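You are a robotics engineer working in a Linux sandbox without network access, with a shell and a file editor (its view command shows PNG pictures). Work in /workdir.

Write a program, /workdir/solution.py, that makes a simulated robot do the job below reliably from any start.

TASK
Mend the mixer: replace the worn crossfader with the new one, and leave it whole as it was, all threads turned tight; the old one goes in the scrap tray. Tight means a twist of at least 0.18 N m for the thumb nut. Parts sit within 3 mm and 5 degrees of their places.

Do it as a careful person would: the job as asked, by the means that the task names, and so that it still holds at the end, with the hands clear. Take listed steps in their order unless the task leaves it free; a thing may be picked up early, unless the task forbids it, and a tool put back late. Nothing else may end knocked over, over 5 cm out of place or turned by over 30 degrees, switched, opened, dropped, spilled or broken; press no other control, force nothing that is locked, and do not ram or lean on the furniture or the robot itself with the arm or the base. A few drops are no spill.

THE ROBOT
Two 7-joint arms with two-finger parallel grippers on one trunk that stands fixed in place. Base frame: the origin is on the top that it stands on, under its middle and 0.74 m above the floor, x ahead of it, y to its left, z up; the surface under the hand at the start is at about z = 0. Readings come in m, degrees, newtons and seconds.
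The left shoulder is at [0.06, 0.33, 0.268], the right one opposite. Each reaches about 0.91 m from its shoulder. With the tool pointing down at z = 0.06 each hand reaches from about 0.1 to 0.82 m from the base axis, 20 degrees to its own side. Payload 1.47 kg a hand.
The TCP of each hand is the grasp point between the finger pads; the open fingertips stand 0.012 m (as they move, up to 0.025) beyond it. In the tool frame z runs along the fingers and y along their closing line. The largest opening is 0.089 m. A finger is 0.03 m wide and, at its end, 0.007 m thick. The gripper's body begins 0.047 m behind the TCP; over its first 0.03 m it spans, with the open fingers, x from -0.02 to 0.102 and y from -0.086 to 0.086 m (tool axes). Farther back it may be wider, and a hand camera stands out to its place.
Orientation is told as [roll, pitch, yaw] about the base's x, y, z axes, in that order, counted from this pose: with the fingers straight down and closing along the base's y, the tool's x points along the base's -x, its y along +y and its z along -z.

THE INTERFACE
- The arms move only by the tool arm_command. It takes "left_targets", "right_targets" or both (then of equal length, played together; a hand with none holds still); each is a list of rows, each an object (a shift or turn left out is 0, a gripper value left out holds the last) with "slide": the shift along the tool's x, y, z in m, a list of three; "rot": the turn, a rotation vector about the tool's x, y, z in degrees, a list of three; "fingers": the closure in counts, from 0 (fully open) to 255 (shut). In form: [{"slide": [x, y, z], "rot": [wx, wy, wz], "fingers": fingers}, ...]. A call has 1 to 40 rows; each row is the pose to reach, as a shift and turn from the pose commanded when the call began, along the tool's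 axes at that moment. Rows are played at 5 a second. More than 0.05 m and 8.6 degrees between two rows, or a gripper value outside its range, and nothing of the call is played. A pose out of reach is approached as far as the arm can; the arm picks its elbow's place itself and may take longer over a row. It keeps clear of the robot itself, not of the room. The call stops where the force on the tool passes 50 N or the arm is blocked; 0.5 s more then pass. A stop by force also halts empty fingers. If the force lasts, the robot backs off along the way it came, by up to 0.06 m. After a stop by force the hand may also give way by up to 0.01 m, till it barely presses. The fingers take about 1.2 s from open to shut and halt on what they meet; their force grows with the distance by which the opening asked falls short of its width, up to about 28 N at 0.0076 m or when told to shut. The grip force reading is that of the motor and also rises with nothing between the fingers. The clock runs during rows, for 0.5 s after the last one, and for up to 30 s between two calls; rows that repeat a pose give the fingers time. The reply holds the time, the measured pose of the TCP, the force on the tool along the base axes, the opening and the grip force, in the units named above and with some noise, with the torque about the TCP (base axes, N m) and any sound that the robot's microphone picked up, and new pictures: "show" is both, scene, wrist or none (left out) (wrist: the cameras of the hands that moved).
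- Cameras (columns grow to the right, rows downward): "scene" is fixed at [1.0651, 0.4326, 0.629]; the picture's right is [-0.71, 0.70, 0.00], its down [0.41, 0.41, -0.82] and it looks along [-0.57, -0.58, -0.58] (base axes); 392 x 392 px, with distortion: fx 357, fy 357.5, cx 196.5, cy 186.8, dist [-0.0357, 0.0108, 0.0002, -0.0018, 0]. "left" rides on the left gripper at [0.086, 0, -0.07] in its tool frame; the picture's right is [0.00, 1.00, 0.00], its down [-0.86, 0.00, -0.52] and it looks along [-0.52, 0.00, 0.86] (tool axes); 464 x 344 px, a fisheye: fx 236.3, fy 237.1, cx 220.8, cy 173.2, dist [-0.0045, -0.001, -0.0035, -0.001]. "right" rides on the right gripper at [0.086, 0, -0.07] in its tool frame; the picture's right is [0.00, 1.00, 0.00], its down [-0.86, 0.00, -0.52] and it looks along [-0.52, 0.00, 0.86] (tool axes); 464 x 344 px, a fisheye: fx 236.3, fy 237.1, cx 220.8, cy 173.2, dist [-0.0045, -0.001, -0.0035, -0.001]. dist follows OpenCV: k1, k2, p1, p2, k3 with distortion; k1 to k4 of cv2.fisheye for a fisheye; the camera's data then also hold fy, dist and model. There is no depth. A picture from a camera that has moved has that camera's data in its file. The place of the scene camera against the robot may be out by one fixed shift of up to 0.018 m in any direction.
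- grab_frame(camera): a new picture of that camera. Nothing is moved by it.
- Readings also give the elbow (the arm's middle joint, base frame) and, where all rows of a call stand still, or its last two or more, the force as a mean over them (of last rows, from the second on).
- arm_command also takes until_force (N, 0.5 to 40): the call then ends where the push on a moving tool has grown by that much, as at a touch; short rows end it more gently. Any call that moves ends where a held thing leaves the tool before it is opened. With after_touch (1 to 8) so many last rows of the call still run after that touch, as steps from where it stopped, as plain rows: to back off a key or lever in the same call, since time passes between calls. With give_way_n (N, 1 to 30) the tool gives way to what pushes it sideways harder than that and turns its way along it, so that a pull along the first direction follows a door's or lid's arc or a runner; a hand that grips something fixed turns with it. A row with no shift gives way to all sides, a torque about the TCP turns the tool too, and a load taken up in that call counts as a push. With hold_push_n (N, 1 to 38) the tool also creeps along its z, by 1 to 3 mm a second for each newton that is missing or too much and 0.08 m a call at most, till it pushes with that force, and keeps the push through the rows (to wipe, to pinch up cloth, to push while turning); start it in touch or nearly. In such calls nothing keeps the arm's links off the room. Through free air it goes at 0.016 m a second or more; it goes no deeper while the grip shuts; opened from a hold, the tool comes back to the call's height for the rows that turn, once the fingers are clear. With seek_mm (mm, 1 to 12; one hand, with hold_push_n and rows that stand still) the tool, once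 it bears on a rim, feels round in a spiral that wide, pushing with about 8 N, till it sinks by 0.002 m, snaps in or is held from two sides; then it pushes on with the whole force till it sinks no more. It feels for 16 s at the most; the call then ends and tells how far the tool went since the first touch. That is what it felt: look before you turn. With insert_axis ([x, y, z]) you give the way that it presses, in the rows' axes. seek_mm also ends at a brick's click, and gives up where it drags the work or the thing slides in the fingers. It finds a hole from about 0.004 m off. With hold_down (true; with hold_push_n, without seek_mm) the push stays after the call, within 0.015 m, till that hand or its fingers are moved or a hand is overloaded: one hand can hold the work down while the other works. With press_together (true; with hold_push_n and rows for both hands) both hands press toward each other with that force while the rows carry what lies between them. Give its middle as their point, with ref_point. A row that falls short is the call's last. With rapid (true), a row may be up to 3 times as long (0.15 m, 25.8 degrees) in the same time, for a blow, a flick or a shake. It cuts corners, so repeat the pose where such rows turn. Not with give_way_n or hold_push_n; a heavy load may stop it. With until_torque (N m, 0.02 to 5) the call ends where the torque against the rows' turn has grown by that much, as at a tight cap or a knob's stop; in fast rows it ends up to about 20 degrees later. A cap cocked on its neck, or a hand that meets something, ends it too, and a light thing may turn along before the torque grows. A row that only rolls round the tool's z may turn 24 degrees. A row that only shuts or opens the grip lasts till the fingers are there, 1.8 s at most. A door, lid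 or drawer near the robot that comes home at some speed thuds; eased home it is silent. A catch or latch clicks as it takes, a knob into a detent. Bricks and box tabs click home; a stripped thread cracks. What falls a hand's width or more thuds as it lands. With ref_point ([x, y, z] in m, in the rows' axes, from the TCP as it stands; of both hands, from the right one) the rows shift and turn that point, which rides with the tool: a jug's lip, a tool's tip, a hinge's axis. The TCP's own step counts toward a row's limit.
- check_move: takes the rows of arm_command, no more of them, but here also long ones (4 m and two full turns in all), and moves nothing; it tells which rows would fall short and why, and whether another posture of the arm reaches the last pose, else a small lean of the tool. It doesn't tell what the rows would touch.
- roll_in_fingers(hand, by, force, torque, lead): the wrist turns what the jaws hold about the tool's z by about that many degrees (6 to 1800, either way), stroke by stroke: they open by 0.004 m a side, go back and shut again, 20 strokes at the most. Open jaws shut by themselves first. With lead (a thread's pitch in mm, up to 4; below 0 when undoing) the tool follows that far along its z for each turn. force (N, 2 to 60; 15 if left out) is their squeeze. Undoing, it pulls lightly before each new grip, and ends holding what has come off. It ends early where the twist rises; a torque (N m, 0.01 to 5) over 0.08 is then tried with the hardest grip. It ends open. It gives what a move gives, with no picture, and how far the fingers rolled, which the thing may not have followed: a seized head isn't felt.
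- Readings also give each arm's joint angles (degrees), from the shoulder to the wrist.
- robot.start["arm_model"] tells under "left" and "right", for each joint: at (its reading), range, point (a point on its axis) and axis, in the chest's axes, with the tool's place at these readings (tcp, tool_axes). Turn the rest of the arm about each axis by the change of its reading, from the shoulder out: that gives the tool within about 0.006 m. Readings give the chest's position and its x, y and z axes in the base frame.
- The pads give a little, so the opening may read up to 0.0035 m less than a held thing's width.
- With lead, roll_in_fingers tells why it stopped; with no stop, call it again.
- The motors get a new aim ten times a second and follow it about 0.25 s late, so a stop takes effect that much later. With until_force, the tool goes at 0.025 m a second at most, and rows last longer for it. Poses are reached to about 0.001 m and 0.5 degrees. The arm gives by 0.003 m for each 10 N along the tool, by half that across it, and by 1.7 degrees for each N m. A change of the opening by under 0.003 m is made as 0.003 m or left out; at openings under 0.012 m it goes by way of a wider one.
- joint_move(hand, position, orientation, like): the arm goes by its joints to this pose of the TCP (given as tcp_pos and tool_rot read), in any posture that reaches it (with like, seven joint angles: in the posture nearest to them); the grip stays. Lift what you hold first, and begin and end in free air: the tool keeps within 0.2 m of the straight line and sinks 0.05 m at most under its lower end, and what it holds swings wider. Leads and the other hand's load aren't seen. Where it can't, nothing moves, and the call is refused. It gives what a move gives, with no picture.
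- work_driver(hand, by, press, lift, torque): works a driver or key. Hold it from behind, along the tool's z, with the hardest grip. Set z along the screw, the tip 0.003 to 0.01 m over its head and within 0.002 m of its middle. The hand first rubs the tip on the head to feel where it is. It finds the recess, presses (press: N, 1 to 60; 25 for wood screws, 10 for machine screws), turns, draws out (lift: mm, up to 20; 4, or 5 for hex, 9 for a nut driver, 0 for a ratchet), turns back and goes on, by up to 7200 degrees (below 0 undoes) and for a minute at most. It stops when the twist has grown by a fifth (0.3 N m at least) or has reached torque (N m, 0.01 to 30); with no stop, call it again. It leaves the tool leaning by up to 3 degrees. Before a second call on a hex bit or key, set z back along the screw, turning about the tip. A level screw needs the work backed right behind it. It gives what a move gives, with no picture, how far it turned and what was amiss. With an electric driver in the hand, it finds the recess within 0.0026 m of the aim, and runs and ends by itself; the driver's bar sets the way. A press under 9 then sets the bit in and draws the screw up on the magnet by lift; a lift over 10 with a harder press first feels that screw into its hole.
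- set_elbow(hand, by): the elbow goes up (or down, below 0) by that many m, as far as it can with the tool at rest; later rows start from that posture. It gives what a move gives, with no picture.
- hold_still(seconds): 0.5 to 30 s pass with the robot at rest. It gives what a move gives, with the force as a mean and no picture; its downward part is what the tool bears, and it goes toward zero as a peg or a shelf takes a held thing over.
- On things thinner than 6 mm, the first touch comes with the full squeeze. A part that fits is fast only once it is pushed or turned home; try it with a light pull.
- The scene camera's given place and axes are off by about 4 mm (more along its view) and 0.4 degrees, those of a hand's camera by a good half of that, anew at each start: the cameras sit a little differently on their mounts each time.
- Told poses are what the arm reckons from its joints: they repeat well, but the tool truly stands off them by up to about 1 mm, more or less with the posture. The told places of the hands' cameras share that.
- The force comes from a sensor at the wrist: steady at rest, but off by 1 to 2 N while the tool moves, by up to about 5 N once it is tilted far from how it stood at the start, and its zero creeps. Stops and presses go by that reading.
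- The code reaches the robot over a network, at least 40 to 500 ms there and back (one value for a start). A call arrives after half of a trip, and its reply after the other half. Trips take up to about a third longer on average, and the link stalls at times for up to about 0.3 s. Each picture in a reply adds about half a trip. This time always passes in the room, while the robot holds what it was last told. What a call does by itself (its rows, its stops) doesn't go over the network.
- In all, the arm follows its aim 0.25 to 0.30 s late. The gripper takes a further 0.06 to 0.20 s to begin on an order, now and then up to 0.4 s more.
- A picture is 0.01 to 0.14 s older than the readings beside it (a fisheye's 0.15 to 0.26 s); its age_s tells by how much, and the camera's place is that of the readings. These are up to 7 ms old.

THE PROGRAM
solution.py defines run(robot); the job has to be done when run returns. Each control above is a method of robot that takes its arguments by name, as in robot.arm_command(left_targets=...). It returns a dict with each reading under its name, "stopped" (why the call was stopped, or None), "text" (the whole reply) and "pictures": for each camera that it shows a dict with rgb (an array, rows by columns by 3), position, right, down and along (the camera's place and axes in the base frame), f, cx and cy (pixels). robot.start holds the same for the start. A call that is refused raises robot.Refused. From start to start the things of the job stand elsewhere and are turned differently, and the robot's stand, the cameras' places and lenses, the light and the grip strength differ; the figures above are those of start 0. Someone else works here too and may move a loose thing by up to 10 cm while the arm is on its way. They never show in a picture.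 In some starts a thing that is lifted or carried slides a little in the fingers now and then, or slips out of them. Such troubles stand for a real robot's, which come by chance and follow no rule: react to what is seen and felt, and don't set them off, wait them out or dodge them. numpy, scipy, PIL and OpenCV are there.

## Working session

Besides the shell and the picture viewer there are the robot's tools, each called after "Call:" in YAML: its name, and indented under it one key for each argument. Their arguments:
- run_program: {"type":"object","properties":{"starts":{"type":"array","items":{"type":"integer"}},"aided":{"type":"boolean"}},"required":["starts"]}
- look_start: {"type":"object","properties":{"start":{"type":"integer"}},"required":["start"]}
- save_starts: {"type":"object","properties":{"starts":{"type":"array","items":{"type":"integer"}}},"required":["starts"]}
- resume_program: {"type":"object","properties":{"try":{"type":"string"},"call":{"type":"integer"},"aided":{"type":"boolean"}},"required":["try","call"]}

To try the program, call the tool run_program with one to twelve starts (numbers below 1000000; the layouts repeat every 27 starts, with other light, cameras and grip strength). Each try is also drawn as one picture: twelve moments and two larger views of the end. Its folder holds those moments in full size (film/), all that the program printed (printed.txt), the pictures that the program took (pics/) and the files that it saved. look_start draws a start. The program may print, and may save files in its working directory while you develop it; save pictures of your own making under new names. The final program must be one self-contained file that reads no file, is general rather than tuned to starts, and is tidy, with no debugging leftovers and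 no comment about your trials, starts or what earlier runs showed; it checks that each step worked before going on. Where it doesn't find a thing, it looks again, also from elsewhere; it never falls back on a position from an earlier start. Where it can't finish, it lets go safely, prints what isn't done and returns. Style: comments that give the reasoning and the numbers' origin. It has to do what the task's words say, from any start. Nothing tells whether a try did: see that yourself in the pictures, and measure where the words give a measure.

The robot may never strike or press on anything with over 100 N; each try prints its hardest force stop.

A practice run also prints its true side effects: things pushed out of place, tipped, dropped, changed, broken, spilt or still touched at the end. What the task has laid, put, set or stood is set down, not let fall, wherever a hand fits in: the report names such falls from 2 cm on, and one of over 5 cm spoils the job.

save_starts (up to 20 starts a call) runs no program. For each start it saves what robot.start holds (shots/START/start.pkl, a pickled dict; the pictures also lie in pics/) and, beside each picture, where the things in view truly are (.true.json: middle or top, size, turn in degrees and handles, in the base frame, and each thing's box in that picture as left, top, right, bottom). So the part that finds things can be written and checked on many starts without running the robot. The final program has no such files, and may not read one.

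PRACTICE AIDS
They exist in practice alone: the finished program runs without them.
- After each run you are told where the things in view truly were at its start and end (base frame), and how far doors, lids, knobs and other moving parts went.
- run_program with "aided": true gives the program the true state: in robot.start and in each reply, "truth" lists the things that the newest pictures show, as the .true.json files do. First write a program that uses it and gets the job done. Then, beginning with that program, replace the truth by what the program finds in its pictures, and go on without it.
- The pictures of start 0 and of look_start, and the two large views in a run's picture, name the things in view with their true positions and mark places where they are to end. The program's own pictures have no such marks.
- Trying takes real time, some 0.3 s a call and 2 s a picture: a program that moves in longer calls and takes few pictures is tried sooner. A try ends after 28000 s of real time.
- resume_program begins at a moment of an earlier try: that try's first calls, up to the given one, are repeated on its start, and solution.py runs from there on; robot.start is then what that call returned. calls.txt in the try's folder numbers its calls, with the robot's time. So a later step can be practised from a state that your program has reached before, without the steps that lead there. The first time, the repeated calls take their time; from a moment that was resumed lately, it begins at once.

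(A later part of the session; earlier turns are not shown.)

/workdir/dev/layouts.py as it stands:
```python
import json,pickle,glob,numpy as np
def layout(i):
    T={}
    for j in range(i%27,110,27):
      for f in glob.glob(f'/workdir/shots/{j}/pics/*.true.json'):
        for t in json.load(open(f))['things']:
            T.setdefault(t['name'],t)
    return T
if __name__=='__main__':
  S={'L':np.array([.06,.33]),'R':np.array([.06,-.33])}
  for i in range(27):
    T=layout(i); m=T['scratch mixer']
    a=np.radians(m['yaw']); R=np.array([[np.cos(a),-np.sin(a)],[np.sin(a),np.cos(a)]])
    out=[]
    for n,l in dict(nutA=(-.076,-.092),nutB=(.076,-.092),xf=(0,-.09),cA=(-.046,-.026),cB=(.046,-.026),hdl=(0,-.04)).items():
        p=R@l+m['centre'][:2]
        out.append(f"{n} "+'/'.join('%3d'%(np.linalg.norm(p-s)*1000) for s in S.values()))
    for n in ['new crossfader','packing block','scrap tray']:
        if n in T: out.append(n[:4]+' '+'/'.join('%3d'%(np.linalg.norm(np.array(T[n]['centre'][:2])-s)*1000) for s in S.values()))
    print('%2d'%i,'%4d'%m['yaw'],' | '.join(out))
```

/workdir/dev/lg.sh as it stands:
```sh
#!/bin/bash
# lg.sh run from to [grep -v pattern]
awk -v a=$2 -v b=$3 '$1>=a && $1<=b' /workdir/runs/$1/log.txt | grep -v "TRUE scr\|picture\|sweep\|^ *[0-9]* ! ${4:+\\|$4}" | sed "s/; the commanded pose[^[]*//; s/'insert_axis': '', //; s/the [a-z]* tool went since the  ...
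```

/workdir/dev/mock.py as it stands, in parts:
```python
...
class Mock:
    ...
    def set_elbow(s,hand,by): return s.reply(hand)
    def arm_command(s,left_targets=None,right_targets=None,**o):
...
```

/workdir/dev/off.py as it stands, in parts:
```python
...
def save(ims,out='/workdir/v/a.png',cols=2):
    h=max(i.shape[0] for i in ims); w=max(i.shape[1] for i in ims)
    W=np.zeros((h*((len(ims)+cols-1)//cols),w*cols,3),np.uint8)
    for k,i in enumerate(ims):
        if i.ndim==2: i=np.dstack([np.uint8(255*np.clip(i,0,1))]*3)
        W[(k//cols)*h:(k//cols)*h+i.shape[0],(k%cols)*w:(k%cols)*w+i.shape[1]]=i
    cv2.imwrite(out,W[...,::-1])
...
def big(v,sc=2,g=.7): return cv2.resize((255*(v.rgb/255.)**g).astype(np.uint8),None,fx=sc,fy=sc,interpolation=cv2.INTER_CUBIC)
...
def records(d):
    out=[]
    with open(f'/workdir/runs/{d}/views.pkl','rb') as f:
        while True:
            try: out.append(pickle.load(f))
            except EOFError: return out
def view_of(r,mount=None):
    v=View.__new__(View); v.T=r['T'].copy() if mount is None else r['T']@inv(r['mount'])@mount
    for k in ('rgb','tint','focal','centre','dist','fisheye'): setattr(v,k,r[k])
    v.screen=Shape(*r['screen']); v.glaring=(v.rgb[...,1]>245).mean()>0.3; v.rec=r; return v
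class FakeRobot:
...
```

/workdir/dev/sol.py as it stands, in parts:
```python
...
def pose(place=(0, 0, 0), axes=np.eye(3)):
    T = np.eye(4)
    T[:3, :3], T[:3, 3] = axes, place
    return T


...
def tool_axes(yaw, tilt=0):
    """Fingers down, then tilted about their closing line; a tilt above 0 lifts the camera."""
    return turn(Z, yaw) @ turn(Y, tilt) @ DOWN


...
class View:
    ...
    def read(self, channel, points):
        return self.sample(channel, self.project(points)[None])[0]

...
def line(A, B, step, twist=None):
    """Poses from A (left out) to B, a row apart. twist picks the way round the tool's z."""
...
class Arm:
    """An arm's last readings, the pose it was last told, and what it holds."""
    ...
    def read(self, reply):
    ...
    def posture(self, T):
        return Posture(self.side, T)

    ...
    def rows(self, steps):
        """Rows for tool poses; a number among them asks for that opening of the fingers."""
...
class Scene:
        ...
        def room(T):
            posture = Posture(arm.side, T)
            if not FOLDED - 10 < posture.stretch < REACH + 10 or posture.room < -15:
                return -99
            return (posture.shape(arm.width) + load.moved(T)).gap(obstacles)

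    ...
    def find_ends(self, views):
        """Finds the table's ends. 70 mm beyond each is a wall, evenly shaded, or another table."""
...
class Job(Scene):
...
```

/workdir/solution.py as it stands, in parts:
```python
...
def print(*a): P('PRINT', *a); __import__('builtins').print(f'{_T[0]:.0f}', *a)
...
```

Call:
run_program:
  starts: [62,61,69,70,72,76,80,74,75,73]
  aided: true

```text
start 62: the program ran to its end; ended at 765 s after 389 calls; force stops 0; side effects: none; picture: runs/022_start62/film.png
truly, at the start (base frame, m): scratch mixer middle [0.595, 0.133, 0.045], turned 126.0 degrees; fader plate middle [0.646, 0.169, 0.085], turned 126.0 degrees; new crossfader middle [0.802, -0.258, 0.009], turned -64.0 degrees; thumb nut middle [0.714, 0.124, 0.082], turned 126.0 degrees; thumb nut middle [0.626, 0.248, 0.082], turned 126.0 degrees; channel fader cap middle [0.643, 0.11, 0.086], turned 126.0 degrees; channel fader cap middle [0.59, 0.185, 0.086], turned 126.0 degrees; crossfader cap middle [0.668, 0.185, 0.086], turned 126.0 degrees; scrap top [0.55, -0.21, 0.004], turned 90.0 degrees; leaflet middle [0.294, -0.008, 0.133], turned 89.0 degrees; scrap tray middle [0.55, -0.21, 0.015], turned 90.0 degrees
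truly, at the end (base frame, m): scratch mixer middle [0.594, 0.133, 0.045], turned 126.0 degrees; fader plate middle [0.572, 0.39, 0.013], turned 31.0 degrees; new crossfader middle [0.802, -0.258, 0.009], turned -64.0 degrees; thumb nut middle [0.471, -0.06, 0.008], turned -5.0 degrees; thumb nut middle [0.671, 0.49, 0.008], turned 159.0 degrees; channel fader cap middle [0.693, 0.427, 0.009], turned 118.0 degrees; channel fader cap middle [0.54, 0.508, 0.009], turned 125.0 degrees; crossfader cap middle [0.711, 0.328, 0.009], turned 126.0 degrees; worn crossfader middle [0.672, -0.157, 0.009], turned -171.0 degrees; scrap top [0.55, -0.21, 0.004], turned 90.0 degrees
436 INJECT drop thumb nut [654. 449. 119.]
443 Trying again: the thumb nut slipped from the fingers
491 INJECT drop fader plate [638. 188. 115.]
497 Trying again: the fader plate slipped from the fingers
595 INJECT drop worn crossfader [613.  28. 139.]
602 Trying again: the worn crossfader slipped from the fingers
616 Trying again: no hand can get at the worn crossfader
732 Trying again: the fingers did not close on the worn crossfader
745 Trying again: the fingers did not close on the worn crossfader
757 Stopped: the fingers did not close on the worn crossfader. Not done: put the worn crossfader in the tray; fit the new crossfader; put the plate back; tighten a thumb nut; tighten a thumb nut; put a channel fader cap back; put a channel fader cap back; put a crossfader cap back

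start 61: the program ran to its end; ended at 646 s after 275 calls; force stops 0; side effects: pressed on wallx+ with the arm or base; picture: runs/022_start61/film.png
truly, at the start (base frame, m): scratch mixer middle [0.63, 0.02, 0.045], turned 131.0 degrees; fader plate middle [0.677, 0.06, 0.085], turned 131.0 degrees; new crossfader middle [0.62, -0.251, 0.009], turned 1.0 degrees; thumb nut middle [0.749, 0.022, 0.082], turned 131.0 degrees; thumb nut middle [0.65, 0.137, 0.082], turned 131.0 degrees; channel fader cap middle [0.679, 0.002, 0.086], turned 131.0 degrees; channel fader cap middle [0.619, 0.072, 0.086], turned 131.0 degrees; crossfader cap middle [0.698, 0.078, 0.086], turned 131.0 degrees; scrap top [0.55, -0.41, 0.004], turned 90.0 degrees; leaflet middle [0.293, -0.045, 0.133], turned 83.0 degrees
truly, at the end (base frame, m): scratch mixer middle [0.63, 0.02, 0.045], turned 131.0 degrees; fader plate middle [0.677, 0.06, 0.085], turned 131.0 degrees; new crossfader middle [0.62, -0.251, 0.009], turned 1.0 degrees; thumb nut middle [0.707, 0.057, 0.087], turned 125.0 degrees; thumb nut middle [0.65, 0.137, 0.082], turned 131.0 degrees; channel fader cap middle [0.721, 0.23, 0.009], turned 131.0 degrees; channel fader cap middle [0.648, 0.379, 0.009], turned 130.0 degrees; crossfader cap middle [0.691, 0.329, 0.009], turned 131.0 degrees; worn crossfader middle [0.698, 0.079, 0.063], turned 131.0 degrees; scrap top [0.55, -0.41, 0.004], turned 90.0 degrees; scrap tray middle [0.55, -0.41, 0.015], turned 90.0 degrees
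524 Trying again: the nut is no longer between the fingers
542 Trying again: the fingers did not close on the thumb nut
572 Trying again: the left hand did not get where it was sent
604 Trying again: the left hand did not get where it was sent
639 Stopped: the left hand did not get where it was sent. Not done: take off a thumb nut; take off a thumb nut; take off the plate; put the worn crossfader in the tray; fit the new crossfader; put the plate back; tighten a thumb nut; tighten a thumb nut; put a channel fader cap back; put a channel fader cap back; put a crossfader cap back
642 Trying again: the left hand cannot draw back

start 69: the program ran to its end; ended at 706 s after 377 calls; force stops 0; side effects: none; picture: runs/022_start69/film.png
truly, at the start (base frame, m): scratch mixer middle [0.598, 0.094, 0.045], turned 73.0 degrees; fader plate middle [0.657, 0.076, 0.085], turned 73.0 degrees; new crossfader middle [0.797, -0.139, 0.009], turned -12.0 degrees; thumb nut middle [0.664, -0.005, 0.082], turned 73.0 degrees; thumb nut middle [0.708, 0.14, 0.082], turned 73.0 degrees; channel fader cap middle [0.61, 0.043, 0.086], turned 73.0 degrees; channel fader cap middle [0.637, 0.131, 0.086], turned 73.0 degrees; crossfader cap middle [0.684, 0.068, 0.086], turned 73.0 degrees; scrap top [0.55, -0.21, 0.004], turned 90.0 degrees; leaflet middle [0.297, 0.121, 0.133], turned 94.0 degrees; scrap tray middle [0.55, -0.21, 0.015], turned 90.0 degrees; packing block middle [0.7, -0.19, 0.007], turned 90.0 degrees
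truly, at the end (base frame, m): scratch mixer middle [0.596, 0.096, 0.045], turned 73.0 degrees; fader plate middle [0.68, 0.299, 0.013], turned -16.0 degrees; new crossfader middle [0.797, -0.139, 0.009], turned -12.0 degrees; thumb nut middle [0.52, -0.059, 0.008], turned -44.0 degrees; thumb nut middle [0.571, 0.49, 0.008], turned -12.0 degrees; channel fader cap middle [0.681, 0.439, 0.009], turned 73.0 degrees; channel fader cap middle [0.63, 0.449, 0.009], turned 73.0 degrees; crossfader cap middle [0.561, 0.42, 0.009], turned 73.0 degrees; worn crossfader middle [0.534, -0.209, 0.013], turned 88.0 degrees; scrap top [0.55, -0.21, 0.004], turned 90.0 degrees
64 Trying again: the right hand did not get where it was sent
72 Trying again: the right hand did not get where it was sent
678 Trying again: no hand can get at the new crossfader
683 Trying again: no hand can get at the new crossfader
689 Trying again: no hand can get at the new crossfader
695 Trying again: no hand can get at the new crossfader
700 Stopped: no hand can get at the new crossfader. Not done: fit the new crossfader; put the plate back; tighten a thumb nut; tighten a thumb nut; put a channel fader cap back; put a channel fader cap back; put a crossfader cap back

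start 70: the program ran to its end; ended at 1420 s after 770 calls; force stops 0; side effects: none; picture: runs/022_start70/film.png
truly, at the start (base frame, m): scratch mixer middle [0.576, 0.169, 0.045], turned 38.0 degrees; fader plate middle [0.614, 0.121, 0.085], turned 38.0 degrees; new crossfader middle [0.712, -0.086, 0.009], turned -17.0 degrees; thumb nut middle [0.573, 0.05, 0.082], turned 38.0 degrees; thumb nut middle [0.692, 0.144, 0.082], turned 38.0 degrees; channel fader cap middle [0.556, 0.12, 0.086], turned 38.0 degrees; channel fader cap middle [0.628, 0.178, 0.086], turned 38.0 degrees; crossfader cap middle [0.632, 0.099, 0.086], turned 38.0 degrees; scrap top [0.55, -0.21, 0.004], turned 90.0 degrees; scrap tray middle [0.55, -0.21, 0.015], turned 90.0 degrees; leaflet middle [0.261, 0.05, 0.133], turned 88.0 degrees; packing block middle [0.7, -0.19, 0.007], turned 90.0 degrees
truly, at the end (base frame, m): scratch mixer middle [0.575, 0.169, 0.045], turned 38.0 degrees; fader plate middle [0.614, 0.121, 0.085], turned 38.0 degrees; new crossfader middle [0.631, 0.099, 0.063], turned 38.0 degrees; thumb nut middle [0.572, 0.05, 0.082], turned -139.0 degrees; thumb nut middle [0.692, 0.144, 0.082], turned 55.0 degrees; channel fader cap middle [0.555, 0.121, 0.086], turned 38.0 degrees; channel fader cap middle [0.627, 0.177, 0.086], turned -142.0 degrees; crossfader cap middle [0.631, 0.099, 0.086], turned 38.0 degrees; worn crossfader middle [0.539, -0.21, 0.013], turned -88.0 degrees; scrap top [0.55, -0.21, 0.004], turned 90.0 degrees
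121 INJECT drop crossfader cap [490. -10.  57.]
137 Trying again: the crossfader cap slipped from the fingers
389 INJECT drop channel fader cap [601. 501. 130.]
407 Trying again: the channel fader cap slipped from the fingers
996 Trying again: the fader plate slipped from the fingers
1056 INJECT drop thumb nut [558.  41. 105.]
1062 Trying again: the thumb nut slipped from the fingers
1414 The crossfader is replaced.

start 72: the program ran to its end; ended at 1117 s after 560 calls; force stops 0; side effects: none; picture: runs/022_start72/film.png
truly, at the start (base frame, m): scratch mixer middle [0.575, 0.179, 0.045], turned 80.0 degrees; fader plate middle [0.636, 0.168, 0.085], turned 80.0 degrees; new crossfader middle [0.522, -0.006, 0.009], turned -113.0 degrees; thumb nut middle [0.652, 0.088, 0.082], turned 80.0 degrees; thumb nut middle [0.679, 0.237, 0.082], turned 80.0 degrees; channel fader cap middle [0.592, 0.129, 0.086], turned 80.0 degrees; channel fader cap middle [0.609, 0.22, 0.086], turned 80.0 degrees; crossfader cap middle [0.664, 0.163, 0.086], turned 80.0 degrees; scrap top [0.576, -0.173, 0.004], turned -86.0 degrees; leaflet middle [0.275, 0.033, 0.133], turned 90.0 degrees; scrap tray middle [0.576, -0.173, 0.015], turned -86.0 degrees
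truly, at the end (base frame, m): scratch mixer middle [0.574, 0.181, 0.045], turned 81.0 degrees; fader plate middle [0.635, 0.171, 0.085], turned 81.0 degrees; thumb nut middle [0.652, 0.091, 0.082], turned 40.0 degrees; thumb nut middle [0.677, 0.241, 0.082], turned 69.0 degrees; channel fader cap middle [0.661, 0.52, 0.009], turned 81.0 degrees; channel fader cap middle [0.603, 0.54, 0.007], turned -165.0 degrees; crossfader cap middle [0.54, 0.48, 0.009], turned 115.0 degrees; worn crossfader middle [0.565, -0.177, 0.013], turned 96.0 degrees; scrap top [0.576, -0.173, 0.004], turned -86.0 degrees
920 INJECT drop channel fader cap [605. 331. 110.]
927 Trying again: the channel fader cap slipped from the fingers
957 INJECT drop channel fader cap [603. 329. 110.]
963 Trying again: the channel fader cap slipped from the fingers
996 INJECT drop channel fader cap [597. 321.  33.]
1002 Trying again: the channel fader cap slipped from the fingers
1036 Trying again: no free way for the left hand
1113 Stopped: the fingers did not close on the channel fader cap. Not done: put a channel fader cap back; put a channel fader cap back; put a crossfader cap back

start 76: the program ran to its end; ended at 719 s after 361 calls; force stops 0; side effects: none; picture: runs/022_start76/film.png
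truly, at the start (base frame, m): scratch mixer middle [0.585, 0.052, 0.045], turned 73.0 degrees; fader plate middle [0.644, 0.034, 0.085], turned 73.0 degrees; new crossfader middle [0.778, -0.149, 0.009], turned -127.0 degrees; thumb nut middle [0.651, -0.047, 0.082], turned 73.0 degrees; thumb nut middle [0.696, 0.098, 0.082], turned 73.0 degrees; channel fader cap middle [0.596, 0.001, 0.086], turned 73.0 degrees; channel fader cap middle [0.624, 0.089, 0.086], turned 73.0 degrees; crossfader cap middle [0.671, 0.026, 0.086], turned 73.0 degrees; scrap top [0.55, -0.21, 0.004], turned 90.0 degrees; leaflet middle [0.281, -0.024, 0.133], turned 90.0 degrees; scrap tray middle [0.55, -0.21, 0.015], turned 90.0 degrees
truly, at the end (base frame, m): scratch mixer middle [0.585, 0.054, 0.045], turned 73.0 degrees; fader plate middle [0.679, 0.26, 0.013], turned -16.0 degrees; new crossfader middle [0.637, -0.121, 0.009], turned 162.0 degrees; thumb nut middle [0.681, -0.3, 0.008], turned -61.0 degrees; thumb nut middle [0.44, -0.151, 0.008], turned -81.0 degrees; worn crossfader middle [0.536, -0.21, 0.013], turned 88.0 degrees; scrap top [0.549, -0.211, 0.004], turned 90.0 degrees
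664 INJECT drop new crossfader [ 565. -127.  134.]
671 Trying again: the new crossfader slipped from the fingers
700 Trying again: no hand can get at the new crossfader
704 Trying again: no hand can get at the new crossfader
708 Trying again: no hand can get at the new crossfader
713 Stopped: no hand can get at the new crossfader. Not done: fit the new crossfader; put the plate back; tighten a thumb nut; tighten a thumb nut; put a channel fader cap back; put a channel fader cap back; put a crossfader cap back

start 80: the program ran to its end; ended at 566 s after 284 calls; force stops 0; side effects: none; picture: runs/022_start80/film.png
truly, at the start (base frame, m): scratch mixer middle [0.608, 0.174, 0.045], turned 36.0 degrees; fader plate middle [0.644, 0.124, 0.085], turned 36.0 degrees; new crossfader middle [0.778, -0.078, 0.009], turned -53.0 degrees; thumb nut middle [0.6, 0.055, 0.082], turned 36.0 degrees; thumb nut middle [0.723, 0.144, 0.082], turned 36.0 degrees; channel fader cap middle [0.586, 0.126, 0.086], turned 36.0 degrees; channel fader cap middle [0.66, 0.18, 0.086], turned 36.0 degrees; crossfader cap middle [0.661, 0.101, 0.086], turned 36.0 degrees; scrap top [0.518, -0.079, 0.004], turned -1.0 degrees; leaflet middle [0.295, 0.025, 0.133], turned 85.0 degrees; scrap tray middle [0.518, -0.079, 0.015], turned -1.0 degrees
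truly, at the end (base frame, m): 
299 INJECT drop thumb nut [ 462. -145.  120.]
306 Trying again: the thumb nut slipped from the fingers
342 Trying again: the thumb nut slipped from the fingers
396 INJECT drop thumb nut [ 640. -280.   47.]
402 Trying again: the thumb nut slipped from the fingers
516 Trying again: the thumb nut slipped from the fingers
550 INJECT drop thumb nut [ 650. -301.   48.]
557 Stopped: the thumb nut slipped from the fingers. Not done: take off a thumb nut; take off a thumb nut; take off the plate; put the worn crossfader in the tray; fit the new crossfader; put the plate back; tighten a thumb nut; tighten a thumb nut; put a channel fader cap back; put a channel fader cap back; put a crossfader cap back

start 74: the program ran to its end; ended at 403 s after 218 calls; force stops 0; side effects: none; picture: runs/022_start74/film.png
truly, at the start (base frame, m): scratch mixer middle [0.638, 0.173, 0.045], turned 38.0 degrees; fader plate middle [0.676, 0.124, 0.085], turned 38.0 degrees; new crossfader middle [0.59, -0.047, 0.009], turned 175.0 degrees; thumb nut middle [0.635, 0.054, 0.082], turned 38.0 degrees; thumb nut middle [0.755, 0.147, 0.082], turned 38.0 degrees; channel fader cap middle [0.618, 0.124, 0.086], turned 38.0 degrees; channel fader cap middle [0.69, 0.181, 0.086], turned 38.0 degrees; crossfader cap middle [0.694, 0.102, 0.086], turned 38.0 degrees; scrap top [0.55, -0.21, 0.004], turned 90.0 degrees; leaflet middle [0.283, 0.01, 0.133], turned 89.0 degrees; scrap tray middle [0.55, -0.21, 0.015], turned 90.0 degrees
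truly, at the end (base frame, m): scratch mixer middle [0.636, 0.173, 0.045], turned 37.0 degrees; fader plate middle [0.674, 0.124, 0.085], turned 37.0 degrees; new crossfader middle [0.59, -0.047, 0.009], turned 175.0 degrees; thumb nut middle [0.393, 0.002, 0.012], turned 22.0 degrees; thumb nut middle [0.752, 0.146, 0.082], turned 37.0 degrees; channel fader cap middle [0.497, 0.071, 0.009], turned 21.0 degrees; channel fader cap middle [0.701, 0.37, 0.009], turned 37.0 degrees; crossfader cap middle [0.577, 0.038, 0.009], turned 75.0 degrees; scrap top [0.55, -0.21, 0.004], turned 90.0 degrees
286 INJECT drop thumb nut [499. -20.  98.]
293 Trying again: the thumb nut slipped from the fingers
345 Trying again: no hand can get at the thumb nut
360 Trying again: no hand can get at the thumb nut
377 Trying again: no hand can get at the thumb nut
393 Stopped: no hand can get at the thumb nut. Not done: take off a thumb nut; take off a thumb nut; take off the plate; put the worn crossfader in the tray; fit the new crossfader; put the plate back; tighten a thumb nut; tighten a thumb nut; put a channel fader cap back; put a channel fader cap back; put a crossfader cap back

start 75: the program ran to its end; ended at 1176 s after 583 calls; force stops 0; side effects: none; picture: runs/022_start75/film.png
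truly, at the start (base frame, m): scratch mixer middle [0.601, 0.099, 0.045], turned 63.0 degrees; fader plate middle [0.656, 0.071, 0.085], turned 63.0 degrees; new crossfader middle [0.779, -0.165, 0.009], turned -160.0 degrees; thumb nut middle [0.648, -0.011, 0.082], turned 63.0 degrees; thumb nut middle [0.718, 0.125, 0.082], turned 63.0 degrees; channel fader cap middle [0.603, 0.046, 0.086], turned 63.0 degrees; channel fader cap middle [0.645, 0.128, 0.086], turned 63.0 degrees; crossfader cap middle [0.681, 0.058, 0.086], turned 63.0 degrees; scrap top [0.526, -0.181, 0.004], turned -164.0 degrees; leaflet middle [0.306, -0.008, 0.133], turned 85.0 degrees; scrap tray middle [0.526, -0.181, 0.015], turned -164.0 degrees
truly, at the end (base frame, m): scratch mixer middle [0.601, 0.099, 0.045], turned 63.0 degrees; fader plate middle [0.656, 0.071, 0.085], turned 63.0 degrees; new crossfader middle [0.681, 0.058, 0.063], turned 63.0 degrees; thumb nut middle [0.648, -0.01, 0.082], turned 77.0 degrees; thumb nut middle [0.718, 0.125, 0.082], turned 44.0 degrees; channel fader cap middle [0.603, 0.046, 0.086], turned 63.0 degrees; channel fader cap middle [0.645, 0.128, 0.086], turned 63.0 degrees; crossfader cap middle [0.681, 0.058, 0.086], turned 63.0 degrees; worn crossfader middle [0.526, -0.178, 0.028], turned 16.0 degrees; scrap top [0.526, -0.181, 0.004], turned -164.0 degrees
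540 INJECT drop fader plate [685. 225. 116.]
546 Trying again: the fader plate slipped from the fingers
1169 The crossfader is replaced.

start 73: the program ran to its end; ended at 1120 s after 461 calls; force stops 0; side effects: cf worn was dropped, not set down; picture: runs/022_start73/film.png
truly, at the start (base frame, m): scratch mixer middle [0.617, -0.022, 0.045], turned 134.0 degrees; fader plate middle [0.661, 0.021, 0.085], turned 134.0 degrees; new crossfader middle [0.715, -0.401, 0.009], turned -16.0 degrees; thumb nut middle [0.736, -0.013, 0.082], turned 134.0 degrees; thumb nut middle [0.63, 0.096, 0.082], turned 134.0 degrees; channel fader cap middle [0.668, -0.037, 0.086], turned 134.0 degrees; channel fader cap middle [0.604, 0.029, 0.086], turned 134.0 degrees; crossfader cap middle [0.681, 0.04, 0.086], turned 134.0 degrees; scrap top [0.55, -0.31, 0.004], turned 90.0 degrees; leaflet middle [0.284, -0.006, 0.133], turned 88.0 degrees; scrap tray middle [0.55, -0.31, 0.015], turned 90.0 degrees; packing block middle [0.7, -0.29, 0.007], turned 90.0 degrees
truly, at the end (base frame, m): scratch mixer middle [0.617, -0.022, 0.045], turned 134.0 degrees; fader plate middle [0.629, -0.5, 0.013], turned 119.0 degrees; new crossfader middle [0.715, -0.401, 0.009], turned -16.0 degrees; thumb nut middle [0.481, 0.093, 0.008], turned -81.0 degrees; thumb nut middle [0.569, 0.17, 0.008], turned 10.0 degrees; channel fader cap middle [0.701, -0.18, 0.009], turned 134.0 degrees; channel fader cap middle [0.521, 0.14, 0.009], turned 89.0 degrees; crossfader cap middle [0.681, 0.219, 0.009], turned 134.0 degrees; worn crossfader middle [0.54, -0.301, 0.013], turned 179.0 degrees; scrap top [0.55, -0.31, 0.004], turned 90.0 degrees
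877 INJECT drop worn crossfader [ 543. -308.  145.]
886 Trying again: the worn crossfader slipped from the fingers
1040 Trying again: no hand can get at the worn crossfader
1065 Trying again: no hand can get at the worn crossfader
1089 Trying again: no hand can get at the worn crossfader
1112 Stopped: no hand can get at the worn crossfader. Not done: put the worn crossfader in the tray; fit the new crossfader; put the plate back; tighten a thumb nut; tighten a thumb nut; put a channel fader cap back; put a channel fader cap back; put a crossfader cap back
```

```bash
cd /workdir && ls runs | tail -12 && W=200 dev/lg.sh 022_start69 55 80 | head -40; echo ......; W=200 dev/lg.sh 022_start69 660 685 | head -40
```

```text
021_start76
021_start80
022_start61
022_start62
022_start69
022_start70
022_start72
022_start73
022_start74
022_start75
022_start76
022_start80
 56 #34 r 7r (469.1 -207.4 379.9) (-6 5 -124) F(-0.1 0.0 -0.2) Tz -0.02 w88.8 j7 -52 
 58 #35 r 6r (580.9 6.4 380.2) (0 15 -75) F(-0.3 0.6 -0.7) Tz -0.01 w88.8 j7 -55 
 59 #36 r set_elbow (580.5 6.2 380.0) (-0 15 -75) F(0.0 0.0 -0.2) Tz -0.01 w88.8 j7 -55 {'by': (0.03923010165503769)} 
 60 #37 r 6r (619.7 30.6 276.8) (0 15 -75) F(0.1 0.5 -0.5) Tz -0.02 w88.8 j7 -52 
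 60 > recover
 61 #38 r 1r (619.5 30.3 276.0) (0 15 -75) F(0.0 0.1 -0.3) Tz -0.02 w88.8 j7 -52 
 63 #39 r 3r (619.7 27.8 281.6) (0 15 -75) F(-0.2 -0.1 0.0) Tz -0.03 w88.8 j7 -52 
 64 #40 r 2r (620.1 26.5 284.7) (0 15 -76) F(0.0 0.1 -0.4) Tz -0.02 w88.8 j7 -53 
 64 #41 r 2r (619.8 25.6 288.5) (0 15 -76) F(-0.1 0.0 -0.2) Tz -0.02 w88.8 j7 -53 
 64 PRINT Trying again: the right hand did not get where it was sent
 64 > survey
 64 view 9 scene
 64 view 10 right
 64 view 11 left
 65 #42 l 1r (340.1 500.0 379.7) (0 0 180) F(0.2 0.1 0.1) Tz 0.00 w88.8 j7 -29 
 67 #43 l 3r (339.6 420.9 380.1) (0 0 180) F(0.1 0.0 0.3) Tz 0.01 w88.8 j7 -20 
 68 #44 r 3r (619.5 24.7 292.7) (0 15 -76) F(-0.3 0.0 -0.3) Tz -0.03 w88.8 j7 -53 
 69 #45 r 1r (619.7 24.5 292.4) (0 15 -76) F(-0.3 0.1 -0.4) Tz -0.03 w88.8 j7 -53 
 70 #46 r set_elbow (619.6 24.5 292.5) (0 15 -76) F(-0.1 0.0 -0.2) Tz -0.03 w88.8 j7 -53 {'by': (0.0614707224662277)} 
 70 > overview 430 380
 71 #47 l 3r (429.0 380.6 380.6) (0 22 170) F(1.3 0.0 0.5) Tz -0.03 w88.8 j7 -26 
 71 view 12 left
 72 #49 r 8r (590.7 3.8 375.6) (1 16 -76) F(0.0 0.0 -0.2) Tz -0.01 w88.8 j7 -54 
 72 > recover
 72 PRINT Trying again: the right hand did not get where it was sent
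 72 > survey
 72 view 13 scene
 72 view 14 right
 72 view 15 left
 73 #50 l 1r (428.9 380.8 380.4) (0 22 170) F(1.2 -0.2 0.4) Tz -0.01 w88.8 j7 -26 
 74 #51 l 1r (428.9 380.8 380.4) (0 22 170) F(1.3 -0.1 0.2) Tz -0.02 w88.8 j7 -26 
 75 #52 r 1r (590.7 3.7 378.1) (0 16 -76) F(-0.2 0.5 -0.3) Tz -0.01 w88.8 j7 -54 
 76 #53 r 1r (590.5 3.4 378.5) (0 16 -76) F(0.2 0.2 -0.3) Tz 0.00 w88.8 j7 -54 
 77 #54 r set_elbow (590.6 3.4 378.4) (0 16 -76) F(0.2 0.2 -0.2) Tz 0.00 w88.8 j7 -54 {'by': (0.043065552834038553)} 
 77 > overview 430 380
 77 view 16 left
 80 #56 r 6r (510.6 -187.3 378.3) (3 13 -122) F(-0.3 0.3 -0.4) Tz -0.01 w88.8 j7 -10 
......
 662 #351 r 7r (736.5 -182.9 75.9) (0 24 165) F(-0.3 0.1 -0.1) Tz 0.02 w0.0 j7 59 
 663 #352 r 1r (736.5 -182.9 75.8) (0 24 165) F(-0.4 0.1 0.0) Tz 0.02 w36.0 j7 59 
 663 view 37 right
 663 recognise new crossfader 0 starts 0.00 None
 663 TRUE new crossfader (797 -139 9) -12.0 90
 663 recognise new crossfader 12 starts 1.20 (797.8 -134.8 9.0) yaw -11.9 up (-0.00 1.00 0.00)
 663 TRUE new crossfader (797 -139 9) -12.0 90
 666 #354 r 5r (734.6 -165.6 87.5) (-6 14 142) F(0.1 0.3 -0.5) Tz 0.00 w36.0 j7 70 
 668 #355 r 5r (730.4 -138.1 91.1) (0 0 105) F(-0.6 0.2 -0.5) Tz -0.01 w36.0 j7 97 
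 668 view 38 right
 668 recognise new crossfader 12 starts 0.79 (796.4 -134.8 9.0) yaw -12.2 up (-0.00 1.00 0.00)
 668 TRUE new crossfader (797 -139 9) -12.0 90
 668 recognise new crossfader 78 starts 0.97 (796.9 -133.0 4.6) yaw -13.3 up (0.05 0.99 0.15)
 668 TRUE new crossfader (797 -139 9) -12.0 90
 668 > recover
 676 #357 r 1r (730.8 -138.5 91.5) (-0 -0 105) F(-0.3 0.0 -0.6) Tz -0.02 w50.1 j7 97 
 678 #358 r 3r (729.7 -139.1 121.7) (-0 -0 105) F(-0.2 0.2 -0.3) Tz -0.02 w50.1 j7 96 
 678 PRINT Trying again: no hand can get at the new crossfader
 678 > push_on new crossfader
 678 > fetch new crossfader function
 678 > find new crossfader right None
 680 #359 r 3r (730.3 -135.9 88.3) (-0 -0 105) F(-0.3 0.2 -0.6) Tz -0.02 w50.1 j7 97 
 680 view 39 right
 680 recognise new crossfader 1 starts 1.04 (796.7 -132.7 4.6) yaw -13.3 up (0.05 0.99 0.15)
 680 TRUE new crossfader (797 -139 9) -12.0 90
 680 > recover
 682 #361 r 1r (729.2 -135.9 87.1) (-0 0 105) F(-0.2 0.4 -0.5) Tz -0.02 w63.9 j7 97 
 683 #362 r 3r (728.3 -135.8 117.5) (-0 -0 105) F(-0.2 0.5 -0.3) Tz -0.01 w63.9 j7 96 
 683 PRINT Trying again: no hand can get at the new crossfader
 683 > push_on new crossfader
 683 > fetch new crossfader function
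 683 > find new crossfader right None
```

```bash
cd /workdir && W=210 dev/lg.sh 022_start61 470 580 | head -90
```

```text
 473 #198 l 15r (743.0 18.4 110.5) (-0 24 -149) F(-3.6 -1.1 -1.5) Tz -0.07 w25.6 j7 64 
 479 #199 l 17r (747.5 28.1 111.6) (-0 24 101) F(0.3 0.4 -0.2) Tz -0.02 w24.8 j7 -60 
 483 #200 l 15r (742.8 18.4 111.7) (-0 24 -149) F(-3.2 -1.3 -1.0) Tz -0.04 w24.8 j7 64 
 489 #201 l 17r (747.5 28.1 111.1) (-0 24 101) F(0.8 0.0 -0.7) Tz -0.03 w25.2 j7 -60 
 493 #202 l 15r (743.1 18.2 111.4) (-0 24 -149) F(-2.8 -1.5 -1.5) Tz -0.06 w25.2 j7 64 
 498 #203 l 17r (747.5 28.9 110.9) (0 24 101) F(-0.9 1.1 -0.7) Tz -0.03 w25.6 j7 -60 
 502 #204 l 15r (742.6 18.0 111.3) (-0 24 -149) F(-1.4 -0.8 -1.5) Tz -0.06 w25.6 j7 64 
 504 #205 l 2r (742.7 18.0 111.3) (-0 24 -149) F(0.5 -2.0 -6.1) Tz -0.06 w25.6 j7 64 
 510 #206 l 17r (747.5 27.9 111.5) (-0 24 101) F(0.7 0.3 -0.6) Tz -0.03 w24.8 j7 -61 
 514 #207 l 15r (745.0 20.9 115.1) (0 24 -149) F(-0.4 1.7 1.0) Tz -0.04 w24.8 j7 64 
 515 #208 l 2r (744.2 20.2 115.9) (0 24 -149) F(0.6 1.1 -2.0) Tz -0.02 w24.8 j7 64 
 521 #209 l 17r (747.4 27.0 112.0) (-0 24 101) F(0.4 0.4 -0.5) Tz -0.01 w0.0 j7 -61 
 521 > recover
 522 #210 l 1r (747.4 27.0 112.0) (-0 24 101) F(0.4 0.4 -0.6) Tz -0.02 w14.1 j7 -61 
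 524 #211 l 3r (744.5 38.9 139.2) (-0 24 101) F(0.4 0.3 -0.9) Tz -0.02 w14.1 j7 -61 
 524 PRINT Trying again: the nut is no longer between the fingers
 524 > put_aside thumb nut
 524 > unscrew thumb nut
 524 > grasp_nut thumb nut
 524 > locate_mixer left (747.6 27.6 112.0) yaw -79.3 up (0.41 0.00 -0.91)
 526 #212 l 5r (661.0 104.3 176.1) (-0 24 101) F(0.4 0.5 -0.6) Tz -0.01 w14.1 j7 -67 
 527 #213 l set_elbow (661.7 104.7 176.2) (-0 24 101) F(0.6 0.2 -0.7) Tz -0.02 w14.1 j7 -71 {'by': (0.009273999592067582)} 
 529 #214 l 1r (661.7 104.6 176.3) (-0 24 101) F(0.6 0.3 -0.7) Tz -0.01 w35.9 j7 -71 
 529 view 19 left
 529 mixer (629.5 19.9 0.0) yaw 130.8 share 0.74 n 176 
 529 > grasp left grip(w25 (5.6 0.0 24.6) z(-0.41 0.00 -0.91)) thumb nut (748.8 22.4 87.4) yaw 100.8 up (-0.00 0.00 1.00)
 532 #216 l 5r (745.7 41.5 145.0) (-0 24 101) F(0.7 0.4 -0.7) Tz -0.03 w35.9 j7 -64 
 534 #217 l 1r (744.8 40.7 143.7) (-0 24 101) F(0.7 0.3 -0.3) Tz -0.02 w35.9 j7 -64 
 535 #218 l 1r (745.1 42.1 142.2) (-0 24 101) F(0.7 0.6 -0.5) Tz -0.03 w35.9 j7 -64 
 537 #219 l 7r (747.9 28.9 111.7) (-0 24 101) F(0.6 0.5 -0.5) Tz -0.03 w35.9 j7 -64 {'until_force': 6} 
 539 #220 l 1r (747.8 28.8 111.5) (-0 24 101) F(0.4 0.5 -0.4) Tz -0.01 w0.0 j7 -64 
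 539 > recover
 540 #221 l 1r (747.8 28.8 111.5) (-0 24 101) F(0.5 0.5 -0.4) Tz -0.02 w14.1 j7 -64 
 542 #222 l 3r (745.1 41.4 138.1) (-0 24 101) F(0.5 0.5 -0.6) Tz -0.02 w14.1 j7 -64 
 542 PRINT Trying again: the fingers did not close on the thumb nut
 542 > put_aside thumb nut
 542 > fetch thumb nut
 542 > find thumb nut left (745.2 23.6 106.3) yaw -19.2 up (0.28 0.00 -0.96)
 544 #223 l 5r (735.0 70.9 138.5) (2 16 139) F(0.5 0.3 -0.5) Tz -0.02 w14.1 j7 -24 
 546 #224 l 5r (727.9 87.9 129.3) (-0 16 160) F(0.6 1.0 -1.1) Tz -0.03 w14.1 j7 1 
 547 #225 l 1r (727.9 88.0 129.0) (-0 16 161) F(0.6 1.0 -1.1) Tz -0.03 w35.9 j7 1 
 547 view 20 left
 547 recognise thumb nut 1 starts 0.00 None
 547 TRUE thumb nut (707 57 87) 125.0 90
 547 TRUE thumb nut (650 137 82) 131.0 0
 547 recognise thumb nut 1 starts 0.00 None
 547 TRUE thumb nut (707 57 87) 125.0 90
 547 TRUE thumb nut (650 137 82) 131.0 0
 550 #227 l 6r (728.3 87.9 297.5) (-0 16 161) F(0.4 0.8 -1.1) Tz -0.04 w35.9 j7 1 
 552 #228 l 5r (653.2 -72.3 297.7) (-0 16 161) F(0.4 1.4 -1.2) Tz -0.05 w35.9 j7 17 
 552 view 21 left
 555 #230 l 5r (672.2 123.8 298.1) (0 0 165) F(-0.2 0.3 -0.8) Tz 0.00 w35.9 j7 3 
 557 #231 l 5r (697.6 116.6 140.0) (0 -0 165) F(0.5 0.5 -1.1) Tz 0.00 w35.9 j7 3 
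 557 view 22 left
 557 recognise thumb nut 1 starts 0.00 None
 557 TRUE thumb nut (707 57 87) 125.0 90
 557 TRUE thumb nut (650 137 82) 131.0 0
 557 recognise thumb nut 17 starts 0.61 (703.9 55.7 82.5) yaw 60.6
 557 TRUE thumb nut (707 57 87) 125.0 90
 557 TRUE thumb nut (650 137 82) 131.0 0
 560 #233 l 8r (668.3 86.8 171.3) (-0 -0 -149) F(0.1 0.8 -1.2) Tz 0.00 w35.9 j7 50 
 563 #234 l 7r (634.5 51.9 172.9) (-0 -0 -95) F(0.7 0.5 -0.6) Tz -0.01 w35.9 j7 104 
 563 view 23 left
 563 recognise thumb nut 33 starts 0.31 (704.1 55.4 82.5) yaw -2.5
 563 TRUE thumb nut (707 57 87) 125.0 90
 563 TRUE thumb nut (650 137 82) 131.0 0
 563 > overview
 567 #236 l 7r (599.2 68.5 380.4) (0 0 -95) F(0.5 0.9 -0.7) Tz 0.00 w35.9 j7 106 
 569 #237 l 6r (514.9 224.9 380.1) (8 7 -142) F(0.6 0.9 -0.9) Tz -0.02 w35.9 j7 54 
 572 #238 l 6r (458.3 330.0 378.8) (5 18 -174) F(0.5 1.0 -1.4) Tz -0.04 w35.9 j7 17 row 6: the arm was blocked (forearm on something outside)[('the left forearm leant on something, up to 53 N', ''), ('hardest p
 572 > recover
 572 PRINT Trying again: the left hand did not get where it was sent
 572 > put_aside thumb nut
 572 > fetch thumb nut
 572 > find thumb nut left (745.2 23.6 106.3) yaw -19.2 up (0.28 0.00 -0.96)
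 575 #239 l 8r (676.9 121.5 379.0) (0 16 163) F(0.2 0.9 -0.4) Tz -0.02 w35.9 j7 -4 
 577 #240 l 8r (727.9 87.7 128.7) (0 16 161) F(0.7 1.2 -1.3) Tz -0.05 w35.9 j7 -9 
 577 view 24 left
 577 recognise thumb nut 1 starts 0.00 None
 577 TRUE thumb nut (707 57 87) 125.0 90
 577 TRUE thumb nut (650 137 82) 131.0 0
 577 recognise thumb nut 1 starts 0.00 None
 577 TRUE thumb nut (707 57 87) 125.0 90
 577 TRUE thumb nut (650 137 82) 131.0 0
 580 #242 l 6r (727.9 87.4 297.7) (0 16 161) F(0.5 1.0 -1.0) Tz -0.04 w35.9 j7 -5 
```

```bash
cd /workdir && ls runs/022_start61 && sed -n 1,5p runs/022_start61/calls.txt | cut -c1-300; grep -n "^ *23[4-9]\b" runs/022_start61/calls.txt | cut -c1-400; grep "#238\|#237" runs/022_start61/log.txt | cut -c1-600
```

```text
calls.txt
film
film.png
log.txt
pics
printed.txt
solution.py
views.pkl
1 1.4 s arm_command
2 2.5 s arm_command
3 3.5 s arm_command
4 4.5 s arm_command
5 6.8 s arm_command
234:234 563.0 s arm_command
235:235 563.2 s grab_frame
236:236 566.9 s arm_command
237:237 569.1 s arm_command
238:238 572.1 s arm_command
239:239 574.8 s arm_command
 569     #237 l 6r (514.9 224.9 380.1) (8 7 -142) F(0.6 0.9 -0.9) Tz -0.02 w35.9 j7 54   
 572     #238 l 6r (458.3 330.0 378.8) (5 18 -174) F(0.5 1.0 -1.4) Tz -0.04 w35.9 j7 17  row 6: the arm was blocked (forearm on something outside); the commanded pose is now the measured one [('the left forearm leant on something, up to 53 N', ''), ('hardest press of base, trunk or arm so far', '53 N'), ('stops so far', 1)]
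```

```bash
cd /workdir && grep -c set_elbow runs/022_*/log.txt; grep -h "leant" runs/0[12]*/log.txt | cut -c1-50,100-260 | head -20
```

```text
runs/022_start61/log.txt:10
runs/022_start62/log.txt:10
runs/022_start69/log.txt:24
runs/022_start70/log.txt:27
runs/022_start72/log.txt:13
runs/022_start73/log.txt:17
runs/022_start74/log.txt:17
runs/022_start75/log.txt:19
runs/022_start76/log.txt:12
runs/022_start80/log.txt:14
 794     #291 l 25r (340.2 481.8 380.8) (0 -1 180)rm was blocked (forearm on something outside); the commanded pose is now the measured one [('the left forearm leant on something, up to 38 N', ''), ('hardest pre
 572     #238 l 6r (458.3 330.0 378.8) (5 18 -174) arm was blocked (forearm on something outside); the commanded pose is now the measured one [('the left forearm leant on something, up to 53 N', ''), ('hardest p
 604     #255 l 6r (452.4 322.9 368.6) (2 17 -180) arm was blocked (forearm on something outside); the commanded pose is now the measured one [('the left forearm leant on something, up to 277 N', ''), ('hardest 
 608     #256 l 8r (672.0 111.3 360.9) (-1 16 160)ft forearm leant on something, up to 23 N', ''), ('hardest press of base, trunk or arm so far', '257 N'), ('stops so far', 2)]
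 639     #272 l 6r (456.8 327.5 377.5) (5 18 -174) arm was blocked (forearm on something outside); the commanded pose is now the measured one [('the left forearm leant on something, up to 42 N', ''), ('hardest p
 642     #273 l 6r (363.7 364.2 379.0) (0 4 -179) m was blocked (forearm on something outside); the commanded pose is now the measured one [('the left forearm leant on something, up to 54 N', ''), ('hardest pres
```

```bash
cd /workdir && cat > dev/p1.py <<'EOF'

def run(robot):
    arm = Arm(robot, 'left')
    def show(tag, r=None):
        P = arm.posture(arm.T)
        print(tag, 'tcp', arm.T[:3, 3].round(), 'elbow', arm.elbow.round(), 'model', P.elbow.round(), 'wrist', P.wrist.round(), 'j', (r or robot.start)['left_joint angles'], (r or {}).get('stopped'))
    show('start')
    for by in (0.005, 0.02, 0.1):
        r = robot.set_elbow(hand='left', by=by); arm.read(r); show(f'set {by}', r); print(r['text'][:200], r['time'])
    goal = pose((430, 380, 380)) @ tool_axes(170, 22)
    for T in line(arm.aim, goal, 42):
        r = robot.arm_command(left_targets=arm.rows([T])); arm.read(r); arm.aim = T; show('row', r)
        if r['stopped']: break
EOF
cat dev/sol.py dev/p1.py > solution.py
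```

```text
(no output)
```

Call:
resume_program:
  try: "022_start61"
  call: 237

```text
start 61: the program ran to its end; ended at 580 s after 8 calls; force stops 0; side effects: none; picture: runs/023_start61/film.png
truly, at the start (base frame, m): scratch mixer middle [0.63, 0.02, 0.045], turned 131.0 degrees; fader plate middle [0.677, 0.06, 0.085], turned 131.0 degrees; new crossfader middle [0.62, -0.251, 0.009], turned 1.0 degrees; thumb nut middle [0.749, 0.022, 0.082], turned 131.0 degrees; thumb nut middle [0.65, 0.137, 0.082], turned 131.0 degrees; channel fader cap middle [0.679, 0.002, 0.086], turned 131.0 degrees; channel fader cap middle [0.619, 0.072, 0.086], turned 131.0 degrees; crossfader cap middle [0.698, 0.078, 0.086], turned 131.0 degrees; scrap top [0.55, -0.41, 0.004], turned 90.0 degrees; leaflet middle [0.293, -0.045, 0.133], turned 83.0 degrees
truly, at the end (base frame, m): scratch mixer middle [0.63, 0.02, 0.045], turned 131.0 degrees; fader plate middle [0.677, 0.06, 0.085], turned 131.0 degrees; new crossfader middle [0.62, -0.251, 0.009], turned 1.0 degrees; thumb nut middle [0.707, 0.057, 0.087], turned 125.0 degrees; thumb nut middle [0.65, 0.137, 0.082], turned 131.0 degrees; channel fader cap middle [0.721, 0.23, 0.009], turned 131.0 degrees; channel fader cap middle [0.648, 0.379, 0.009], turned 130.0 degrees; crossfader cap middle [0.691, 0.329, 0.009], turned 131.0 degrees; scrap top [0.55, -0.41, 0.004], turned 90.0 degrees; scrap tray middle [0.55, -0.41, 0.015], turned 90.0 degrees
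start tcp [515. 225. 380.] elbow [ 63. 350. 565.] model [ 57. 331. 566.] wrist [397. 251. 608.] j [35.6, -11.4, -19.7, 106.4, -5.1, 73.6, 54.4] None
set 0.005 tcp [515. 224. 380.] elbow [ 63. 349. 565.] model [ 58. 331. 566.] wrist [397. 250. 608.] j [35.6, -11.3, -19.7, 106.3, -5.1, 73.7, 54.5] None
time: 570.2
left_tcp_pos: [0.515, 0.2244, 0.3798]
left_tool_rot: [8.0, 7.2, -141.9]
left_wrist_force: [0.6, 0.8, -1.0]
left_ft_torque: [-0.15, 0.06, -0.02]
left_gripper_width: 0.0359
left_finger_force 570.2
set 0.02 tcp [515. 224. 380.] elbow [ 63. 349. 565.] model [ 58. 331. 566.] wrist [397. 250. 608.] j [35.6, -11.3, -19.7, 106.3, -5.1, 73.7, 54.5] None
time: 571.3
left_tcp_pos: [0.515, 0.2244, 0.3798]
left_tool_rot: [8.0, 7.2, -141.9]
left_wrist_force: [0.7, 0.8, -1.1]
left_ft_torque: [-0.15, 0.06, -0.02]
left_gripper_width: 0.0359
left_finger_force 571.3
set 0.1 tcp [515. 224. 380.] elbow [ 63. 349. 565.] model [ 58. 331. 566.] wrist [397. 250. 608.] j [35.6, -11.3, -19.7, 106.3, -5.1, 73.7, 54.5] None
time: 572.5
left_tcp_pos: [0.515, 0.2244, 0.3798]
left_tool_rot: [8.0, 7.2, -141.9]
left_wrist_force: [0.6, 0.7, -1.1]
left_ft_torque: [-0.14, 0.05, -0.02]
left_gripper_width: 0.0359
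left_finger_force 572.5
row tcp [501. 250. 380.] elbow [ 40. 367. 563.] model [ 32. 335. 564.] wrist [375. 272. 605.] j [35.1, -16.8, -20.8, 111.7, -7.2, 71.8, 45.4] None
row tcp [487. 276. 380.] elbow [ 16. 390. 556.] model [  5. 337. 561.] wrist [352. 295. 600.] j [37.0, -23.2, -23.9, 116.9, -10.7, 69.9, 37.4] None
row tcp [473. 302. 380.] elbow [ -6. 407. 548.] model [-17. 334. 556.] wrist [332. 317. 596.] j [36.4, -28.5, -25.5, 120.9, -13.2, 69.0, 28.8] None
row tcp [459. 329. 380.] elbow [-29. 424. 536.] model [-39. 327. 549.] wrist [310. 337. 591.] j [35.9, -34.3, -27.1, 125.0, -16.3, 68.1, 19.9] None
row tcp [459. 331. 380.] elbow [-31. 413. 539.] model [-38. 326. 549.] wrist [310. 339. 591.] j [31.9, -33.4, -24.7, 125.0, -14.1, 67.7, 16.7] stopped in row 1 (left hand): the arm was blocked (forearm on something outside); the commanded pose is now the measured one
```

```bash
cd /workdir && ls runs/023_start61/film runs/022_start61/film && python3 - <<'EOF'
import sys; sys.path.insert(0,'dev')
from off import *
R=records('022_start61')
ims=[big(view_of(r),1) for r in R[:6]]
import glob
f=sorted(glob.glob('runs/023_start61/film/*'))[-1]; print(f)
ims.append(cv2.resize(cv2.imread(f)[...,::-1],(464,344)))
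f=sorted(glob.glob('runs/023_start61/film/*'))[-2]; print(f)
ims.append(cv2.resize(cv2.imread(f)[...,::-1],(464,344)))
save(ims,cols=4)
j=Job(FakeRobot()); j.find_ends([view_of(r) for r in R[:3]]); print(j.ends, j.room.halves[-2:])
EOF
```

```text
runs/022_start61/film:
00_0s.png
01_27s.png
02_64s.png
03_86s.png
04_112s.png
05_140s.png
06_200s.png
07_252s.png
08_316s.png
09_393s.png
10_555s.png
11_646s.png

runs/023_start61/film:
00_0s.png
01_27s.png
02_58s.png
03_80s.png
04_106s.png
05_132s.png
06_179s.png
07_224s.png
08_281s.png
09_354s.png
10_469s.png
11_580s.png
runs/023_start61/film/11_580s.png
runs/023_start61/film/10_469s.png
{'left': np.float64(470.0), 'right': np.float64(-780.0)} [[1500.  740. 1000.]
 [1500.  585.  125.]]
```

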